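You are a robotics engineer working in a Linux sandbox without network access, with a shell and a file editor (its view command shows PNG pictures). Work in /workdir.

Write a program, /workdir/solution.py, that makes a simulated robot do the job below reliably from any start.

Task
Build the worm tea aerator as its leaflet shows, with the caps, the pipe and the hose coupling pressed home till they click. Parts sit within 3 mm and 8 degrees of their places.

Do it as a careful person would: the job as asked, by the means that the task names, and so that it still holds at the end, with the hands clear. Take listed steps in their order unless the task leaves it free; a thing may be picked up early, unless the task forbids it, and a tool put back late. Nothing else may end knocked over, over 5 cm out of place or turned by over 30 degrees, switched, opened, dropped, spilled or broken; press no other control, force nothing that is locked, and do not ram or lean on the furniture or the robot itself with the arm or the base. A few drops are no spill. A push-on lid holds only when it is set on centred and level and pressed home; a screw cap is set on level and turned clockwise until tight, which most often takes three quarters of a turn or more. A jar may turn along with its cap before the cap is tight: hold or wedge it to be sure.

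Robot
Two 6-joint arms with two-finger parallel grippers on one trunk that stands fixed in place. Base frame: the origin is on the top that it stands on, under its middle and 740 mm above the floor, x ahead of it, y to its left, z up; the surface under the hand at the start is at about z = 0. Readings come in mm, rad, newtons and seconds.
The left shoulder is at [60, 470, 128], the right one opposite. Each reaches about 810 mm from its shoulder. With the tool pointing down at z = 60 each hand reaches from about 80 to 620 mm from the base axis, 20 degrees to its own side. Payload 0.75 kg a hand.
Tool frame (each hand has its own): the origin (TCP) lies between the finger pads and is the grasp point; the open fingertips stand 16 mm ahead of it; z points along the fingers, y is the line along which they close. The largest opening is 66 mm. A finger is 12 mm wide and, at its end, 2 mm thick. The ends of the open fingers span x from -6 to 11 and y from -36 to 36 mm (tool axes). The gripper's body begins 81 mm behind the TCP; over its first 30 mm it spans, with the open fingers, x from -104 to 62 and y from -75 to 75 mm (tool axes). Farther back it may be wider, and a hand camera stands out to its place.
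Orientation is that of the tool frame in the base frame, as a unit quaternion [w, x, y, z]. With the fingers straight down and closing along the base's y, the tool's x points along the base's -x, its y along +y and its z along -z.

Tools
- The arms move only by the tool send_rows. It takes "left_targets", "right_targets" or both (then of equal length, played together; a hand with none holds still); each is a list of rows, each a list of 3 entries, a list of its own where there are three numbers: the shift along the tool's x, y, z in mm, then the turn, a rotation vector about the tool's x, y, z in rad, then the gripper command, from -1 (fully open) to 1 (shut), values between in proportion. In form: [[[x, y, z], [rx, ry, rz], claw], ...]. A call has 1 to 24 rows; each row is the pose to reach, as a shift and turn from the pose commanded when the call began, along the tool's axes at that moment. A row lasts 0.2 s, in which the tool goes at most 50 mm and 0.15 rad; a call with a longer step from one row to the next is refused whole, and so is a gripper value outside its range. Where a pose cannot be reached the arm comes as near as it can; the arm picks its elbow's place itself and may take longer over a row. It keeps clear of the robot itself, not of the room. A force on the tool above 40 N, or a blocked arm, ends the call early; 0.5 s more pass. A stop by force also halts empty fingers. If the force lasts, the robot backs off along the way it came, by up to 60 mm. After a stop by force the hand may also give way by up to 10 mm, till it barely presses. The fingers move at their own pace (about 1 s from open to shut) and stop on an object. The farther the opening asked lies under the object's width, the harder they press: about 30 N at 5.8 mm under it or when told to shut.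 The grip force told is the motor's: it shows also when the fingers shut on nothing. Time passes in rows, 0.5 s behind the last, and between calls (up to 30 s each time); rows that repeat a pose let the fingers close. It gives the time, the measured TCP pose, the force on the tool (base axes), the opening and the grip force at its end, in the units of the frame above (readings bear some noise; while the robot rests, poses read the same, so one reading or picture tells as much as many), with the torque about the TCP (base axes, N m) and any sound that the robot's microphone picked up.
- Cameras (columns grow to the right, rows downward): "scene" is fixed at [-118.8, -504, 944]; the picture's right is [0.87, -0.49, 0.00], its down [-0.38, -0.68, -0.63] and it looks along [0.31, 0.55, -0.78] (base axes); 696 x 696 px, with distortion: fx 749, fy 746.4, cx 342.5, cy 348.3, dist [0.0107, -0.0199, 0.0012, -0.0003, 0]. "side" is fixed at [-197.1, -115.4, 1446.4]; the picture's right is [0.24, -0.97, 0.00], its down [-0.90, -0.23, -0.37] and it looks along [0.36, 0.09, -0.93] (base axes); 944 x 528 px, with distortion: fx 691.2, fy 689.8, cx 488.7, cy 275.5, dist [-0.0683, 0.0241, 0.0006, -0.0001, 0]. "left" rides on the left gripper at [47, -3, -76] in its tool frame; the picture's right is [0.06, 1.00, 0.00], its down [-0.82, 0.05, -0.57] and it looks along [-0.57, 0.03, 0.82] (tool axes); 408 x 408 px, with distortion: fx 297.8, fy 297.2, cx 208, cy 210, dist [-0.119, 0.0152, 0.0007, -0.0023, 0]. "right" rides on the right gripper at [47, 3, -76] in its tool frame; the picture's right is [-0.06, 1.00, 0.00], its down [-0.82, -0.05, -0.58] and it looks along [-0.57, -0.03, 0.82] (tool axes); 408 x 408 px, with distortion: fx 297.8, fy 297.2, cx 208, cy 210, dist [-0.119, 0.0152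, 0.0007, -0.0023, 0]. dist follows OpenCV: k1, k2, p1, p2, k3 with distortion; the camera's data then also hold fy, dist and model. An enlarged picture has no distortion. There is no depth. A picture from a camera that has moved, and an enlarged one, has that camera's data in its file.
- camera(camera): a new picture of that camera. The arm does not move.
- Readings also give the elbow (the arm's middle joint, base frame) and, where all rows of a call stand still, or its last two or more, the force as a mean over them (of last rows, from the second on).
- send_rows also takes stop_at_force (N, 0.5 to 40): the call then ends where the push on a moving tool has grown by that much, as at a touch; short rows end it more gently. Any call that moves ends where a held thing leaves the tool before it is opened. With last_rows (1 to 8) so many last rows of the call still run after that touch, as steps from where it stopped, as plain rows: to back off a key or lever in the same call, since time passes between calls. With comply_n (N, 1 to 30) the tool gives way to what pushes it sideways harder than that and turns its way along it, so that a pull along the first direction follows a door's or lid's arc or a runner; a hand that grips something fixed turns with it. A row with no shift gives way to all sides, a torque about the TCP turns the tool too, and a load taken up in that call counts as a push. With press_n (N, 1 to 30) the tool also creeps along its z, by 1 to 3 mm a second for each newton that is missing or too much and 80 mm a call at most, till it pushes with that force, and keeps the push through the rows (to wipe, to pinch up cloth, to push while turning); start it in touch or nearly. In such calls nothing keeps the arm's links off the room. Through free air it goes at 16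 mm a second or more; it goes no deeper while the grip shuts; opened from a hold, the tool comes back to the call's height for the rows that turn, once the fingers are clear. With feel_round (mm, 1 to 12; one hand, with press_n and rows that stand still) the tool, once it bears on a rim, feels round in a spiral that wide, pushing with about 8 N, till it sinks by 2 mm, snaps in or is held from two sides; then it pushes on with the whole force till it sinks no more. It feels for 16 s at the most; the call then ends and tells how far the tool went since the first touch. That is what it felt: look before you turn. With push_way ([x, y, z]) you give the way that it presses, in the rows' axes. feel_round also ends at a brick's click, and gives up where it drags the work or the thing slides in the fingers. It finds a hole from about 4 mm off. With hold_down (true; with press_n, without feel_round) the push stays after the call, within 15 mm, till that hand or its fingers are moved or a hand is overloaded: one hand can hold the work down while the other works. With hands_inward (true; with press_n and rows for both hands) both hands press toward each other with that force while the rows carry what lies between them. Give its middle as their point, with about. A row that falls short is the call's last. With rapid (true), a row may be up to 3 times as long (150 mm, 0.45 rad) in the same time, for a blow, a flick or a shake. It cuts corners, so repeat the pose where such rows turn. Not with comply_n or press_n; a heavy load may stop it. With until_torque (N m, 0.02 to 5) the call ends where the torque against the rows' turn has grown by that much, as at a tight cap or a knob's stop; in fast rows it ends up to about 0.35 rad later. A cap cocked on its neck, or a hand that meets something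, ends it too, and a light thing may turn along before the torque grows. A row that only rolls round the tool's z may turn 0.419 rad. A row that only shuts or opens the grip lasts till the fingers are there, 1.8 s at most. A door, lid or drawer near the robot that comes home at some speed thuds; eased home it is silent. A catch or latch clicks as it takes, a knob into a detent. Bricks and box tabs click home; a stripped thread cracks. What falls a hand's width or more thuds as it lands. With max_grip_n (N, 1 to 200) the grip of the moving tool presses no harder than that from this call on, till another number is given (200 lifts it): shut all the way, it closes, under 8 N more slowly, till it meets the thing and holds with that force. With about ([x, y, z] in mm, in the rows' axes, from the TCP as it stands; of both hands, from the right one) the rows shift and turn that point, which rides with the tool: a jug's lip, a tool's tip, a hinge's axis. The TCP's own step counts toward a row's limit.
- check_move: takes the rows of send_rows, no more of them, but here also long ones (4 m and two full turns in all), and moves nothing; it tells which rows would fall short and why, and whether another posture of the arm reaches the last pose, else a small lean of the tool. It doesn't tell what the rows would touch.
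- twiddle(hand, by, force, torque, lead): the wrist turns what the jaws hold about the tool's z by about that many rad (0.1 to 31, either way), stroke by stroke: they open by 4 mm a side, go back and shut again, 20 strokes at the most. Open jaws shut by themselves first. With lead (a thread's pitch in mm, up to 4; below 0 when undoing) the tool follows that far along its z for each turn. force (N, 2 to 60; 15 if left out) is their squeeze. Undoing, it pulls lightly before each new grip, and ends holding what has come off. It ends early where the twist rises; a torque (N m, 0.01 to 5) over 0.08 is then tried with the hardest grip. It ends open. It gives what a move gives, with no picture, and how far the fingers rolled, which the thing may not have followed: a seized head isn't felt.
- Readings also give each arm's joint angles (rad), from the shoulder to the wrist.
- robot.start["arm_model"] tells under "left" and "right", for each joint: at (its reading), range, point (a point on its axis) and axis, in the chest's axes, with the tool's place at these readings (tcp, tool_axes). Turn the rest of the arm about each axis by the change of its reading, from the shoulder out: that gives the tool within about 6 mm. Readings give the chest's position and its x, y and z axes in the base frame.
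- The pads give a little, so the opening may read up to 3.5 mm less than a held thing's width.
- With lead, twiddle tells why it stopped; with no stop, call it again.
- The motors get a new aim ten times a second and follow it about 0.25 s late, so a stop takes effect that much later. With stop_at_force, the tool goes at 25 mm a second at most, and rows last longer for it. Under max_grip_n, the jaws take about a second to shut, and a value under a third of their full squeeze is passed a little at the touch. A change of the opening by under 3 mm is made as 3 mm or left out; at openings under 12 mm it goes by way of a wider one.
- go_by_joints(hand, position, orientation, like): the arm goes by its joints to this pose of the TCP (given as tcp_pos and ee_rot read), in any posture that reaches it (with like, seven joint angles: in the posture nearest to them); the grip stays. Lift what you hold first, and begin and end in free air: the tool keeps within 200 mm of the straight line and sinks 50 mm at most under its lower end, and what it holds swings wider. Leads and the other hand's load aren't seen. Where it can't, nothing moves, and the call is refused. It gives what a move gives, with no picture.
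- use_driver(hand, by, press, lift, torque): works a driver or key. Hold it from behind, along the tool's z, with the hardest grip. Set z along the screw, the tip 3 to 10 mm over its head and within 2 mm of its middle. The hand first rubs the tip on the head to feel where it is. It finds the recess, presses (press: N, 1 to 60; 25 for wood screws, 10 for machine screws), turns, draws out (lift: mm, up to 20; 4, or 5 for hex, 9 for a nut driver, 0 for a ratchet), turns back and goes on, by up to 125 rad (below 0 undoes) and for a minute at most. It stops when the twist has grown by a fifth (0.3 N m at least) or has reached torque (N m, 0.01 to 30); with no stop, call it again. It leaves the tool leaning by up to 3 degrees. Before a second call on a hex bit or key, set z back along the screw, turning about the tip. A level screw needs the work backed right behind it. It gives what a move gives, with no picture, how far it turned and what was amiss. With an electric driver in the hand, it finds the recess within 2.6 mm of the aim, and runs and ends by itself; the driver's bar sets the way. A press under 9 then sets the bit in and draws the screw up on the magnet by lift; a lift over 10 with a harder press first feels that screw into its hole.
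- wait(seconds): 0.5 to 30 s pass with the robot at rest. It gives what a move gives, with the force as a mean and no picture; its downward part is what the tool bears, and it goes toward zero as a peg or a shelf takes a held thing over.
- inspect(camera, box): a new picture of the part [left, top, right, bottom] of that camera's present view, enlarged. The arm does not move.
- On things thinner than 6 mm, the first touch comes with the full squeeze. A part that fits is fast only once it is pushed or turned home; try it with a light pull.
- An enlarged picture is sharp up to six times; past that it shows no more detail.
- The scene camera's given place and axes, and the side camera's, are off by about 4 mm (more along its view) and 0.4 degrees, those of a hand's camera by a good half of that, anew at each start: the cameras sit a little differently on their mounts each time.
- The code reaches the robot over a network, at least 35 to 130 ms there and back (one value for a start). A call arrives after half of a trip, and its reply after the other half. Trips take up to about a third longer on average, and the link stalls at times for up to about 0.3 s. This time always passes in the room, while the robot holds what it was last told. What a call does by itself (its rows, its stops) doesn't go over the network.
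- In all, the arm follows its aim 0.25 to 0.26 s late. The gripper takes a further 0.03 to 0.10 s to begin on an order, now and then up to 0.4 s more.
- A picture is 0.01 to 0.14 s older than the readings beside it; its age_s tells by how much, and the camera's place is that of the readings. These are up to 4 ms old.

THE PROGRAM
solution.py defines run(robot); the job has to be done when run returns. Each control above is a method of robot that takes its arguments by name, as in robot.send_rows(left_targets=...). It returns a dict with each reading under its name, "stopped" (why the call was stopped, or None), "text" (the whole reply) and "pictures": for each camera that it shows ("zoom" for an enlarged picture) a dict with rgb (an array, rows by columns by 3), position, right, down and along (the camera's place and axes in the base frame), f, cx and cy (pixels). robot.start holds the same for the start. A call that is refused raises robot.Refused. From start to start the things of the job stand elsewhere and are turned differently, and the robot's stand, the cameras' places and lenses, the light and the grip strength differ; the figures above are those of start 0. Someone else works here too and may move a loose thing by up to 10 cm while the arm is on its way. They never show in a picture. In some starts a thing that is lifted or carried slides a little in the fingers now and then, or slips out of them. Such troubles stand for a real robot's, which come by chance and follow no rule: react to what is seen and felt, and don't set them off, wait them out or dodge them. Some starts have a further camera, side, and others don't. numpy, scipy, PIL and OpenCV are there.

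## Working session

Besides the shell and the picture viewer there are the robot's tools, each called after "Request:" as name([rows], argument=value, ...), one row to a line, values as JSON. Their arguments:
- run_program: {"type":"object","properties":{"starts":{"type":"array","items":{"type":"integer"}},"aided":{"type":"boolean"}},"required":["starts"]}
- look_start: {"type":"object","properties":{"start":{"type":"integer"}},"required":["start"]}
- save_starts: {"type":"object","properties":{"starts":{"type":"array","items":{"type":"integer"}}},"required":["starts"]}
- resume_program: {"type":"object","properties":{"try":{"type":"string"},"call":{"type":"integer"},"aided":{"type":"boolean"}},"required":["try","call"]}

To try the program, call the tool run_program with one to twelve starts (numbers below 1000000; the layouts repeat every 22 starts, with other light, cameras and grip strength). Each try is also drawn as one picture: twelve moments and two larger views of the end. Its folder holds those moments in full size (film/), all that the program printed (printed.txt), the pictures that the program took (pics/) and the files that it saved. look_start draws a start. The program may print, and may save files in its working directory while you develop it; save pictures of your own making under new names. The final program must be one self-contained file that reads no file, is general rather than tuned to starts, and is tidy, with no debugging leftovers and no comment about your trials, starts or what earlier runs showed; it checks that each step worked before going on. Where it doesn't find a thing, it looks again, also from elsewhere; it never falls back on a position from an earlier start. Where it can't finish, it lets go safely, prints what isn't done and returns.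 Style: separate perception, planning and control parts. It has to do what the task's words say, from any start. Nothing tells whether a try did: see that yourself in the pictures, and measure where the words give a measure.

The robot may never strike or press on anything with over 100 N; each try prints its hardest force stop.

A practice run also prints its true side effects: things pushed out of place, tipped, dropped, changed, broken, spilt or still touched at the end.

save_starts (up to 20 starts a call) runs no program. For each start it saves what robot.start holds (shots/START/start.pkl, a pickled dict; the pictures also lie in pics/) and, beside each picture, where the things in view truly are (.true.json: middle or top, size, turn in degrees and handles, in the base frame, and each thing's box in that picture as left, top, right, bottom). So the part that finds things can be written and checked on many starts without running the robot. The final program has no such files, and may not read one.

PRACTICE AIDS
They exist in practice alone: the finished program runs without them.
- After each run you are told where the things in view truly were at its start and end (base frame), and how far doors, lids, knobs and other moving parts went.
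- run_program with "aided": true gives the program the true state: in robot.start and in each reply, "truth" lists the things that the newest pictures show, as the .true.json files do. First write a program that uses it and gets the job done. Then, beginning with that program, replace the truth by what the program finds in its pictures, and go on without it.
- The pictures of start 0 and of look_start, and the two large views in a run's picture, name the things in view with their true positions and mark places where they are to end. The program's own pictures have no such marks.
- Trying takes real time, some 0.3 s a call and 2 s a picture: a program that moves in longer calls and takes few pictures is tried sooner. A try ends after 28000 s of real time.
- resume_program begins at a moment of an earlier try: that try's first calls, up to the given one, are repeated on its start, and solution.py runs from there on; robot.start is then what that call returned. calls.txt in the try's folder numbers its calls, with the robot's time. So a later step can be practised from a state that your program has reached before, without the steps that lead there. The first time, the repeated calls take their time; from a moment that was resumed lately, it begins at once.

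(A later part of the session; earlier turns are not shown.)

```bash
cd /workdir && cat lg.py | head -60; cat src/h_route.py; sed -n 1,182p src/f_arm.py
```

```text
"""lg.py run v1 v2 ... : overlays of logged fits"""
from meas import *
import n_job as J
from n_job import *
KN={st[0].kind.name:st[0].kind for st in STEPS}
class Run:
    def __init__(s,name):
        s.dir=glob.glob('/workdir/runs/'+name)[0]; s.L=pickle.load(open(s.dir+'/log.pkl','rb'))
        s.files=[f for f in sorted(glob.glob(s.dir+'/pics/*.png'),key=lambda f:int(os.path.basename(f).split('_')[0])) if not os.path.basename(f).startswith('000_')]
    def view(s,i):
        e=s.L['views'][i]; v=View(dict(e['pic'],rgb=np.array(Image.open(s.files[i]).convert('RGB'))),e['bench'])
        v.frame,v.tool,v.gap,v.marks,v.truth,v.read_q,v.side=e['frame'],e['tool'],e['gap'],e['marks'],e['truth'],e['read_q'],e['side']
        cover_fingers(v,v.tool,v.gap); return v
    def shape(s,m):
        if m[0]=='base':
            return Shape(*m[4]) if isinstance(m[4],list) else base_shape([])
        return KN[m[0].replace('held ','')].shape
    def overlay(s,i,up=1):
        v=s.view(i); im=cv2.resize(v.rgb,None,fx=up,fy=up,interpolation=cv2.INTER_CUBIC)
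        for m in v.marks: draw(v,s.shape(m),m[1],im,up)
        return im,'%d '%i+' '.join('%s %.2f'%(m[0][:4],m[2]) for m in v.marks)[:50]
if __name__=='__main__':
    R=None; out=[]
    for a in sys.argv[1:]:
        if 'start' in a: R=Run(a)
        elif a[0]=='r': out.append((R.view(int(a[1:])).rgb,a))
        else: out.append(R.overlay(int(a)))
    mont([o[0] for o in out],'tmp/m.png',min(len(out),4),408 if len(out)<5 else 360,[o[1] for o in out])
from g_calibrate import *  # DEV

# ======================================================================================
# Planning: ways through free air
# ======================================================================================

# Balls along the upper arm and the forearm: their shares of shoulder, elbow and wrist, and their radii.
LINK_SHARES = np.r_[np.linspace((1, 0, 0), (0, 1, 0), 7)[3:], np.linspace((0, 1, 0), (0, 0, 1), 8)[1:]]
LINK_RADII = np.array([35, 35, 38, 45, 40, 35, 35, 35, 38, 38, 38], float)


def room_along(arm, postures, balls, blocks):
    """Room around the arm and the balls that ride on its tool, for each posture."""
    chains = [arm.kinematics.chain(q) for q in postures]
    hand = placed([tool for tool, _, _ in chains], balls)
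    links = LINK_SHARES @ np.array([points[1:4] for _, points, _ in chains])
    return np.minimum(clearance(hand, balls[:, 3], blocks), clearance(links, LINK_RADII, blocks))


def sweep(arm, a, b):
    """About how far the hand travels between two postures."""
    reach = norm((arm.kinematics.tool(a)[:3, 3] + arm.kinematics.tool(b)[:3, 3]) / 2 - arm.kinematics.shoulder)
    return norm((b - a) * [reach + 40, reach, 420, 220, 220, 130])


def route(arm, goal, balls, blocks, margin):
    """Postures to pass on a clear way to the goal, lowest way first; None if there is no such way."""
    start, kinematics = arm.q, arm.kinematics
    ends = room_along(arm, [start, goal], balls, blocks)
    known = {}

    def clear(a, b):
        key = a.tobytes() + b.tobytes()
        if key not in known:
            postures = np.linspace(a, b, int(sweep(arm, a, b) / 14) + 2)
            needed = [min(margin, ends[0] - 1.5 + 0.1 * sweep(arm, start, q), ends[1] - 1.5 + 0.1 * sweep(arm, q, goal))
                      for q in postures]
            known[key] = np.all(room_along(arm, postures, balls, blocks) >= needed)
        return known[key]

    heights = sorted(itertools.product((0, 35, 70, 120, 180, 260), repeat=2), key=sum)
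    for detour in (False, True):
        for first, second in heights:
            way = [start, kinematics.raised(start, first) if first else start,
                   kinematics.raised(goal, second) if second else goal, goal]
            if detour:
                middle = (way[1] + way[2]) / 2
                way.insert(2, np.r_[middle[0], -0.6, 1.7, middle[3:]])
            legs = [(a, b) for a, b in zip(way, way[1:]) if a is not b]
            if all(clear(a, b) for a, b in sorted(legs, key=lambda leg: sweep(arm, *leg))):
                return [b for _, b in legs]
    return None


def viewing_pose(arm, point, distance, heading, lean, off_axis=0.0):
    """Tool pose from which the camera sees the point, `off_axis` toward the picture's free upper half."""
    axes = tool_axes(heading, lean)
    sight = arm.mount[:3, :3] @ [0, -math.sin(off_axis), math.cos(off_axis)]
    return pose(axes, point - axes @ (arm.mount[:3, 3] + distance * sight))


def bearing(arm, point):
    way = np.asarray(point)[:2] - arm.kinematics.shoulder[:2]
    return math.atan2(way[1], way[0])


def polar(arm, reach, degrees, height, lean):
    """A tool pose given by its reach and bearing from the arm's shoulder, mirrored for the right arm."""
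    heading = degrees * DEG * np.sign(arm.kinematics.shoulder[1])
    return pose(tool_axes(heading, lean * DEG), arm.kinematics.shoulder * [1, 1, 0] + reach * level(heading) + UP * height)


def parked(arm):
    return polar(arm, 220, 0, 270, -10)
from e_gripper import *  # DEV
from o_trouble import *  # DEV
from devtrace import *  # DEV

# ======================================================================================
# Control: one arm
# ======================================================================================

WRIST_FLEX = 0.5 * DEG                                          # for each N m
STIFFNESS = np.array([60.0, 240.0, 310.0, 15.0, 100.0, 15.0])    # of the joints' servos, N m a radian


def claw_for(gap):
    return float(np.clip(1 - 2 * gap / WIDE_OPEN, -1, 1))


class Ear:
    """Follows the catches by their sounds: one snaps as it takes, and pops if it lets go again."""

    def __init__(self):
        self.clicked = False            # whether the catch of the part now being fitted holds
        self.undone = 0                 # earlier catches that have let go

    def listen(self, reply):
        for sound in re.findall(r'snap|pop', ' '.join(re.findall(r'heard:.*', reply['text']))):
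            self.undone += sound == 'pop' and not self.clicked
            self.clicked = sound == 'snap'


class Arm:
    """One arm: its readings corrected by calibration, moves that allow for joint friction, and its camera."""

    def __init__(self, robot, side, ear):
        self.robot, self.side, self.ear = robot, side, ear
        self.kinematics = Kinematics(robot.start['arm_model'][side], np.array(robot.start['chest position']))
        self.errors = np.zeros(9)            # joint zero offsets, then the flex of shoulder, elbow and wrist
        self.told_mounts, self.greys = [], []
        self.mount_error, self.mount_score = np.eye(4), 0.6
        self.lag_trim = np.zeros((2, 6))
        self.claw = -1.0
        self.take(robot.start)
        self.commanded = self.read_tool
        self.spare_view = View(robot.start['pictures'][side])
        self.note_mount(self.spare_view)

    # ---- state

    def take(self, reply):
        w, x, y, z = reply[self.side + '_ee_rot']
        self.read_tool = pose(Rotation.from_quat([x, y, z, w]).as_matrix(), reply[self.side + '_tcp_pos'])
        self.joint_readings = [float(angle) for angle in reply[self.side + '_joint angles']]
        self.read_q = self.angles_of(self.read_tool, self.kinematics.from_readings(self.joint_readings))
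        self.gap = reply[self.side + '_finger_gap']
        self.squeeze = abs(reply[self.side + '_gripper_force'])
        self.force = np.array(reply[self.side + '_wrist_force'])

    def angles_of(self, tool, q):
        """Joint angles near q that give this tool pose."""
        scale = np.array([1, 1, 1, 100, 100, 100])
        for _ in range(2):
            now, points, axes = self.kinematics.chain(q)
            slopes = np.c_[np.cross(axes, now[:3, 3] - points), axes].T * scale[:, None]
            q = q + np.linalg.solve(slopes.T @ slopes + 100 * np.eye(6), slopes.T @ (difference(tool, now) * scale))
        return q

    def loads(self, q):
        """Gravity's torque on each joint in N m, from rough link masses."""
        tool, points, axes = self.kinematics.chain(q)
        centres = np.array([points[1] + 0.7 * (points[2] - points[1]), points[2] + 0.4 * (points[3] - points[2]),
                            points[2] + 0.85 * (points[3] - points[2]), *carry(tool, [(0, 0, -155), (-22, 0, -100)])])
        weights = np.triu(np.ones((6, 5)), -1) * [0.8, 0.8, 0.32, 0.4, 0.6] * 9.81e-3
        return (np.cross(axes, weights @ centres - points * weights.sum(1, keepdims=True)) @ -UP)

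    def correction(self, q, errors=None):
        """True joint angles less read ones."""
        errors = self.errors if errors is None else errors
        flex = np.r_[0, errors[6:8], np.full(3, WRIST_FLEX + errors[8])]
        return errors[:6] + flex * self.loads(q)

    @property
    def q(self):
        return self.read_q + self.correction(self.read_q)

    @property
    def tool(self):
        return self.kinematics.tool(self.q)

    def holds(self, width):
        return abs(self.gap - width + 1) < 3.2 and self.squeeze > 3

    # ---- camera

    def note_mount(self, view):
        self.told_mounts.append(difference(inverse(self.read_tool) @ view.told, np.eye(4)))
        self.told_mount = nudged(np.eye(4), np.median(self.told_mounts, axis=0))

    @property
    def mount(self):
        return self.mount_error @ self.told_mount

    def camera_pose(self, read_q, errors=None):
        return self.kinematics.tool(read_q + self.correction(read_q, errors)) @ self.mount

    def look(self, at=None):
        """A picture from the hand; with `at`, enlarged to hold these points."""
        box = None if at is None else self.zoom_box(at)
        if box is None:
            reply = self.robot.camera(camera=self.side)
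            picture = reply['pictures'][self.side]
            if len(self.greys) < 8:
                self.greys.append(usual_grey(picture['rgb']))
        else:
            reply = self.robot.inspect(camera=self.side, box=box)
            picture = reply['pictures']['zoom']
        self.ear.listen(reply)
        view = View(picture, np.median(self.greys, axis=0))
        if len(self.told_mounts) < 25:
            self.note_mount(view)
        view.arm, view.gap = self, self.gap
        view.read_q = self.angles_of(view.told @ inverse(self.told_mount), self.read_q)
        self.place_view(view)
        trace_view(view, reply)  # DEV
        return view

    def place_view(self, view):
        view.frame = self.camera_pose(view.read_q)
        view.tool = view.frame @ inverse(self.mount)
        cover_fingers(view, view.tool, view.gap)
        return view

    def lens(self, tool=None):
        """The camera as it would stand with the tool at this pose."""
        self.spare_view.frame = (self.tool if tool is None else tool) @ self.mount
        return self.spare_view

    def zoom_box(self, points):
        lens = self.lens()
        px = np.clip(lens.pixels(points), 0, [lens.width, lens.height])
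        size = max(np.ptp(px, axis=0).max() + 16, lens.width / 6)
        if size > 0.85 * min(lens.width, lens.height):
            return None
        corner = np.clip((px.min(0) + px.max(0) - size) / 2, 0, [lens.width - size, lens.height - size])
        return [int(c) for c in (*corner, *(corner + size))]

    # ---- motion

    def lags(self, q):
        """How far the command leads each joint while it moves up (first row) or down."""
        load = self.loads(q)
        both = np.array([[0.12, 0.12, -0.07, 0.13, 0.12, 0.2], [-0.12, -0.22, -0.85, -0.15, -0.25, -0.2]])
        both[:, 1] += -0.12 * load[1] + np.array([0.065, -0.065]) * abs(load[1])
        both[:, 2] += np.array([-0.03, -0.12]) * (load[2] - 4.7)
        both[:, 3] -= 0.35 * load[3]
        return both * DEG + self.lag_trim

    def aim(self, q, going):
        """The pose to command for the true joint angles q; `going` is each joint's direction, from -1 to 1."""
        up, down = self.lags(q)
        return self.kinematics.tool(q - self.correction(q) + (up + down) / 2 + going * (up - down) / 2)

    def call(self, name, **arguments):
        try:
            reply = getattr(self.robot, name)(**arguments)
        except self.robot.Refused as refusal:
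            raise Trouble(f'{name} refused: {refusal}')
        self.take(reply)
        self.ear.listen(reply)
        trace(self, name, reply)  # DEV
        if 'out of reach' in reply['text']:
            self.commanded = self.read_tool
            raise Bump('the arm fell short')
        if reply['stopped']:
            self.commanded = self.read_tool
            raise (Bump if 'force' in reply['stopped'] or 'block' in reply['stopped'] else Slip)(reply['stopped'])
        return reply

    def targets(self, aims, claw):
        """Commanded poses as the robot's rows."""
        moves = [inverse(self.commanded) @ aim for aim in aims]
        return {self.side + '_targets': [[move[:3, 3].tolist(), turn_vector(move).tolist(), claw] for move in moves]}

    def clears_body(self, postures, gap):
```

```bash
cd /workdir && sed -n 175,315p src/m_hand.py; cat src/e_gripper.py; cat src/devtrace.py
```

```text
        shelving, plan = self.planner.shelving(arm, kind, arm.tool[:3, 3]), None
        for _ in range(2):
            plan = shelving(inverse(held.frame), arm.q if plan else None) or plan
            if not plan:
                raise Trouble(f'no place to set the {kind.name} down')
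            self.travel(shifted(plan.tool, UP * plan.above))
            frame = plan.tool @ held.frame
            held.refit(arm.look())
            if angle_between((plan.tool @ held.frame)[:3, 2], frame[:3, 2]) < 4 * DEG:
                break
        frame = plan.tool @ held.frame
        tool = shifted(plan.tool, UP * (kind.depth(frame[:3, 2]) - frame[2, 3]))
        arm.settle(shifted(tool, UP * 9), held.frame[:3, 3], 1.5)
        arm.line(shifted(tool, -UP * 0.7), pace=3.5, free=False)
        part = Part(kind, arm.tool @ held.frame, sharpness=2.0)
        note('   set down', part.middle, part.axis, 'force', arm.force)  # DEV
        self.scene.loose.append(part)
        self.let_go()
        arm.line(shifted(tool, UP * plan.above), free=False)
        return part

    def lower_and_let_go(self):
        """Put the held part on whatever lies under it."""
        self.arm.feel_down()
        self.let_go()
        self.arm.rise(LIFT)

    def tool_for(self, frame):
        """The tool pose, nearest to the present one, that has the held part at this pose."""
        axes = self.arm.tool[:3, :3]
        axes = swing(axes @ self.held.frame[:3, 2], frame[:3, 2]) @ axes
        return pose(axes, frame[:3, 3] - axes @ self.held.frame[:3, 3])

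    def thread(self, seat):
        """Bring the held part over its seat and start it on; returns the tool pose for home and the plan."""
        arm, held, planned = self.arm, self.held, self.held.frame
        plan = self.planner.seating(arm, seat, inverse(planned))
        if not plan:
            raise Trouble(f'no way to put the {seat.kind.name} on')
        note('   seating lean', lean_of(inverse(held.frame)) / DEG, 'drop', plan.drop, 'q', arm.kinematics.posture(plan.tool), 'cost', plan.cost)  # DEV
        self.travel(shifted(plan.tool, UP * (seat.travel + HOVER)))

        def offset():
            """Of the part's mouth from where it first meets its post or socket."""
            return carry(arm.tool, held.mouth) - carry(entry, seat.kind.mouth)
        for attempt, probe in enumerate(PROBES):
            for look in range(4):
                view = self.sight_held()
                if norm(difference(held.frame, planned) / [9, 9, 9, 0.2, 0.2, 0.2]) > 1:
                    raise Trouble(f'the {seat.kind.name} has slid in the fingers')
                base = self.scene.refit_base(view, doubt=2.0 if look or attempt else 6.0)
                entry = shifted(base @ seat.frame, UP * seat.travel)
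                note('   over seat', offset())  # DEV
                if norm(offset()[:2]) < 2.5 + abs(probe) and offset()[2] < 15:
                    break
                arm.settle(shifted(self.tool_for(entry), UP * 8), held.mouth, 1.5, pace=7.0)
            sight = unit(entry[:3, 3] - arm.lens().eye) * [1, 1, 0]
            short = 0.0 if seat.clicks else 0.8 * ramp(norm(sight), 0.6, 0.85)
            aim = shifted(self.tool_for(entry), (probe - short) * unit(sight))
            arm.settle(shifted(aim, UP * 3), held.mouth, 0.75, pace=4.0)
            note('   settled', offset())  # DEV
            arm.line(shifted(aim, -UP * 8), pace=3.0, free=False)
            note('   sunk', offset(), 'force', arm.force, 'sight', unit(carry(arm.tool, held.mouth) - arm.lens().eye))  # DEV
            if seat.clicks and -4.5 < offset()[2] < -1.5:
                arm.push(arm.straight(shifted(aim, -UP * 7))[-1], held.mouth, [-UP * force for force in (4, 8, 11, 11)])
                note('   pushed', offset(), 'force', arm.force)  # DEV
            elif offset()[2] < -4.5 and not seat.clicks:
                self.sight_held()
                note('   seen', offset())  # DEV
            if offset()[2] < -4.5:
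                self.threaded = seat
                return self.tool_for(shifted(entry, offset() * [0.5, 0.5, 0] - UP * seat.travel)), plan
            arm.line(shifted(aim, UP * 12), pace=6.0, free=False)
        raise Trouble(f'the {seat.kind.name} does not go on')

    def press(self, tool, point):
        """Push down on a point of the tool with a growing force until there is a click. Returns whether there was."""
        arm = self.arm
        q = arm.kinematics.posture(tool, margin=0.0, spare=0.5, bent=0.05)
        last = 0
        for most in (8, 14, 20, 25, 30, 34, 38, 42):
            if arm.ear.clicked or norm(arm.force) > MOST_PUSH:
                break
            arm.push(q, point, [-UP * force for force in np.linspace(last, most, 4)[1:]])
            note('   press', most, carry(arm.tool, point) - carry(tool, point), difference(arm.tool, tool)[3:] / DEG, 'force', arm.force)  # DEV
            last = most
        arm.push(q, point, [-UP * force for force in np.linspace(last, LAST_PUSH, 8)])
        return arm.ear.clicked

    def slide_home(self, seat, home, plan):
        """Slide or press the threaded part onto its seat, let go and draw back. One that has stayed on top is kept."""
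        arm, held = self.arm, self.held
        goal = carry(home, held.mouth)
        if seat.clicks:
            arm.line(home, pace=3.5, free=False)
            if not self.press(home, held.mouth):
                self.sight_held()
                note('   no click', carry(arm.tool, held.mouth) - goal)  # DEV
                if carry(arm.tool, held.mouth)[2] - goal[2] > seat.travel - 3:
                    self.threaded = None
                    arm.line(shifted(home, UP * plan.above), free=False)
                    raise Trouble(f'the {seat.kind.name} has not gone on')
        else:
            arm.line(shifted(home, UP * (plan.drop + 8)), pace=10.0, free=False)
            arm.line(shifted(home, UP * (plan.drop + 0.7)), pace=4.0, free=False)
        note('   down', plan.drop, carry(arm.tool, held.mouth) - goal, 'force', arm.force)  # DEV
        self.let_go()
        arm.line(shifted(home, UP * plan.above), free=False)

    def press_from_above(self, seat, height):
        """Bring a part that stands `height` above its seat down with the fingertips."""
        plan = self.planner.thumbing(seat, height, self.arm)
        if not plan:
            raise Trouble(f'no way to press on the {seat.kind.name}')
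        note('   thumbing', plan.arm.side, 'lean', math.acos(-plan.tool[2, 2]) / DEG, 'depth', plan.depth, 'cost', plan.cost)  # DEV
        self.use(plan.arm)
        arm, axes, over = self.arm, plan.tool[:3, :3], seat.top - seat.pressed_at[2]
        arm.set_gap(max(seat.gap, 20))
        self.travel(shifted(plan.tool, UP * (HOVER + over)))
        base = self.scene.refit_base(arm.look(), base_shape(self.scene.built, seat, height))
        tool = pose(axes, carry(base, seat.pressed_at + UP * height) - axes @ plan.tip)
        arm.set_gap(seat.gap)
        arm.settle(shifted(tool, UP * (5 + over)), plan.tip, 0.9, pace=6.0)
        arm.line(shifted(tool, -UP * plan.depth), pace=3.0, free=False)
        note('   thumb', carry(arm.tool, plan.tip) - carry(tool, plan.tip), 'force', arm.force)  # DEV
        if seat.clicks:
            self.press(tool, plan.tip)
        arm.line(shifted(tool, UP * (HOVER + over)), free=False)
        arm.set_gap(max(seat.gap, 40))

    def height_over(self, seat):
        """Look at a seat, from up to three sides: how far its part stands above it, or None if it is not on."""
        scene, sides = self.scene, []
        for raised in (10, 10 + seat.travel / 2, 10 + seat.travel / 2):
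            middle = carry(scene.base, seat.frame[:3, 3]) + UP * raised
            view = self.look_at(middle, 185 + raised + seat.kind.half, 25 + raised + seat.kind.half, sides)
            sides.append(view.tool)
            height = scene.height_over(view, seat)
            if height is not None:
                return height
        return None
from d_parts import *  # DEV

# ======================================================================================
# Model of the gripper and of obstacles
# ======================================================================================

WIDE_OPEN = 66.0


class FingerEdges:
    """The fingers' outline as their camera sees it, in the tool frame; fits like a Shape."""
    paints = ['black']
    lines = (((6, 0, 15.5), (-1.7, 0, 15.6), (0, -1, 0), 6),
             ((-2.5, 0.2, 13.5), (-20, 5.1, -35), (0, -1, 0), 40),
             ((8.4, 3.0, 14), (15.25, 17.5, -20), (0.8, 0.4, 0.4), 25))

    def __init__(self, gap):
        found = []
        for start, end, normal, count in self.lines:
            points = np.linspace(start, end, count + 2)[1:-1] + EY * gap / 2
            half = np.c_[points, np.tile(np.r_[unit(np.subtract(end, start)), normal], (count, 1))]
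            found += [half, half * np.tile([1, -1, 1], 3)]
        self.found = np.concatenate(found)

    def edges(self, eye, spacing):
        count = len(self.found)
        return self.found[:, :3], self.found[:, 3:6], self.found[:, 6:], np.ones(count, bool), np.zeros(count, int)


def cover_fingers(view, tool, gap):
    """Mark the pixels that the camera's own fingers hide."""
    blade = [(6, 0, 15.7), (-1.7, 0, 15.7), (8, 2.2, 16), (-1.7, 2.2, 16), (-26, 6.8, -52), (21, 29, -45), (25, 3, -47)]
    knuckle = [(x, t, z) for x, z in ((10, -47), (26, -46), (32, -54), (32, -64), (0, -70)) for t in (2.5, 30)]
    mask = np.zeros((view.height, view.width), np.uint8)
    for piece, side in itertools.product((blade, knuckle), (1, -1)):
        corners = carry(tool, (np.array(piece) + EY * gap / 2) * [1, side, 1])
        local = view.local(corners)
        hull = corners[cv2.convexHull((local[:, :2] / local[:, 2:]).astype(np.float32), returnPoints=False)[:, 0]]
        border = np.concatenate([np.linspace(a, b, 12) for a, b in zip(hull, np.roll(hull, -1, 0))])
        cv2.fillPoly(mask, [view.pixels(border).round().astype(np.int32)], 1)
    margin = 2 * int(1.5 + 0.35 * view.scale(tool[:3, 3])) + 1
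    view.covered = cv2.dilate(mask, np.ones((margin, margin), np.uint8)).astype(np.float32)


def finger_balls():
    """Balls (x, y, z, radius) that fill one finger, y counted from its inner face."""
    balls = []
    for z in (15, 12.5, 9.5, 6, 2, -3, -9, -16, -24, -33, -43, -55, -68):
        back = 16 - z
        radius = min(1.1 + 0.17 * back, 13)
        low, high = max(-2.7 - 0.36 * back, -27) + radius, min(6.8 + 0.33 * back, 32) - radius
        balls += [(x, radius + 0.05 * back, z, radius) for x in np.linspace(low, high, 4)]
    return np.array(balls)


FINGER_BALLS = finger_balls()
BODY_BALLS = np.array(
    [(x, y, -95, 15) for x in (-12, 12) for y in np.linspace(-62, 62, 8)]                   # rail
    + [(53, 0, -84, 13), (35, 0, -92, 10)]                                                  # camera in use
    + [(x, y, z, 15) for x, z in ((-92, -107), (-72, -115), (-94, -118), (-50, -122)) for y in (-10, 10)]
    + [(0, 0, z, 37) for z in (-130, -160, -195)], float)


def hand_balls(gap):
    finger = FINGER_BALLS + [0, gap / 2, 0, 0]
    return np.r_[finger, finger * [1, -1, 1, 1], BODY_BALLS]


class Block:
    """An obstacle: a box, or with two half sizes a cylinder along the frame's z; `margin` is kept from it."""

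    def __init__(self, frame, half, margin=0.0):
        self.back, self.half, self.margin = inverse(frame), np.array(half, float), margin
        self.middle, self.size = frame[:3, 3], norm(half) + margin

    def distance(self, points):
        local = np.abs(carry(self.back, points))
        if len(self.half) == 2:
            local = np.stack([np.hypot(local[..., 0], local[..., 1]), local[..., 2]], -1)
        beyond = local - self.half
        return norm(np.maximum(beyond, 0), axis=-1) + np.minimum(beyond.max(-1), 0) - self.margin


def column(x, y, radius, top, margin=0.0, foot=0.0):
    return Block(pose(None, (x, y, (foot + top) / 2)), (radius, (top - foot) / 2), margin)


def clearance(points, radii, blocks, enough=25.0):
    """Least room around each set of balls (the last axis but one), counted up to `enough`."""
    radii = np.broadcast_to(radii, points.shape[:-1])
    least = np.full(radii.shape, enough)
    low, high = points.reshape(-1, 3).min(0), points.reshape(-1, 3).max(0)
    middles, sizes = np.array([block.middle for block in blocks]), np.array([block.size for block in blocks])
    within = norm(np.clip(middles, low, high) - middles, axis=1) < sizes + radii.max() + enough
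    for block in itertools.compress(blocks, within):
        near = ((points - block.middle) ** 2).sum(-1) < (block.size + radii + enough) ** 2
        if near.any():
            least[near] = np.minimum(least[near], block.distance(points[near]) - radii[near])
    return least.min(-1)


def placed(frames, balls):
    """Centres of the balls for each of several frames."""
    frames = np.asarray(frames)
    return balls[:, :3] @ frames[:, :3, :3].transpose(0, 2, 1) + frames[:, None, :3, 3]
import pickle,time,numpy as np
np.set_printoptions(precision=2,suppress=True,linewidth=170)
LOG=dict(views=[],moves=[],calls=[],notes=[]); NOW=[0.0]; T0=time.time()
import json,os,sys
DEV=json.load(open('/workdir/tmp/dev.json')) if os.path.exists('/workdir/tmp/dev.json') else {}
KNOWN=('stops so far','left_','right_','time_s','chest','left joints','right joints')
def note(*a):
    s=' '.join(('%.2f'%x if isinstance(x,(float,np.floating)) else str(x)) for x in a)
    open('trace.txt','a').write('%6.1f c%d v%d %s\n'%(NOW[0],len(LOG['calls'])+len(LOG['views']),len(LOG['views'])-1,s))
def trace(arm,name,reply):
    NOW[0]=reply.get('time_s',0)
    LOG['calls'].append(dict(side=arm.side,t=NOW[0],read_q=arm.read_q,force=arm.force,gap=arm.gap,squeeze=arm.squeeze,torque=np.array(reply[arm.side+'_ft_torque']),truth=reply.get('truth')))
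    extra=[l for l in reply['text'].split('\n') if not l.startswith(KNOWN)]
    if extra: note('   [%s %s] %s'%(arm.side,name,' | '.join(extra)))
def trace_move(arm,start,last,going,free):
    LOG['moves'].append(dict(side=arm.side,t=NOW[0],start=start,goal=last,q=arm.q,going=going,free=free,trim=arm.lag_trim.copy(),lags=arm.lags(last)))
def trace_view(view,reply):
    pic={k:v for k,v in list(reply['pictures'].values())[0].items() if k!='rgb'}
    view.index=len(LOG['views'])
    LOG['views'].append(dict(side=view.arm.side,pic=pic,bench=view.bench_colour,read_q=view.read_q,gap=view.gap,frame=view.frame,tool=view.tool,truth=reply.get('truth'),marks=[],t=NOW[0]))
def mark(view,name,frame,*rest):
    if hasattr(view,'index') and LOG['views']: LOG['views'][view.index]['marks'].append((name,frame,*[[(x,y,p,pr) for (x,y,pr),p in zip(r.solids,r.paints)] if hasattr(r,'solids') else r for r in rest]))
def dump(**k):
    pickle.dump(dict(LOG,**k),open('log.pkl','wb'))
import cProfile,pstats
PROF=cProfile.Profile(time.process_time) if DEV.get('profile') else None
import traceback
MINE=dict(DEV,**DEV.get(os.getcwd().split('start')[-1],{}))
def note_trouble(e):
    note('TROUBLE',type(e).__name__,e)
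    if not any(c.__name__=='Trouble' for c in type(e).__mro__): note('CRASH',traceback.format_exc())
def dev_start(job):
    """faults: [what, kind, nth, value]; drop = open the fingers part way through the carry, base = false belief, weak = no push"""
    if PROF: PROF.enable()
    H,F,G=job.hands,[list(f) for f in MINE.get('faults',[])],job.hands.take.__func__.__globals__
    if MINE.get('built',0)>=8:
        for s in G['STEPS'][0]+G['STEPS'][1]: job.scene.set_built(s)
    def due(what):
        for f in F:
            if f[0]==what and H.held and H.held.kind.name==f[1] and sum(s.kind is H.held.kind for s in job.scene.built)==f[2]:
                F.remove(f); note('FAULT',f); return f
    travel,press=H.travel,H.press
    def travel2(tool):
        f=due('base')
        if f: job.scene.base=G['nudged'](job.scene.base,np.array(f[3],float)); tool=G['shifted'](tool,np.array(f[3][:3],float))
        f=due('drop')
        if f:
            arm=H.arm; way=[arm.q]+H.planner.way(arm,tool,H.held); L=np.r_[0,np.cumsum([G['sweep'](arm,a,b) for a,b in zip(way,way[1:])])]
            q=np.array([np.interp(f[3]*L[-1],L,c) for c in np.array(way).T])
            arm.follow([w for w,l in zip(way[1:],L[1:]) if l<f[3]*L[-1]]+[q]); claw=arm.claw; note('FAULT drop at',arm.tool[:3,3])
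            arm.set_gap(H.held.kind.width+12); arm.send([arm.commanded]*3); arm.claw=claw; arm.send([arm.commanded]); arm.commanded=arm.read_tool if 0 else arm.commanded
            raise G['Slip']('injected')
        travel(tool)
    H.travel=travel2
    H.press=lambda tool,point: False if due('weak') else press(tool,point)
def dev_end(job):
    if PROF: PROF.disable(); PROF.dump_stats('prof.out')
    note('END cpu %.0f real %.0f'%(time.process_time(),time.time()-T0))
    dump(arms={a.side: (a.errors, a.mount_error, a.told_mount) for a in job.arms})
def dev_prepare(robot):
    for side in ('left','right'):
        if side not in robot.start['pictures']:
            r=robot.camera(camera=side); robot.start['pictures'][side]=r['pictures'][side]
    if 'left_joint angles' not in robot.start: robot.start.update({k:v for k,v in robot.wait(seconds=0.5).items() if k!='pictures'})
```

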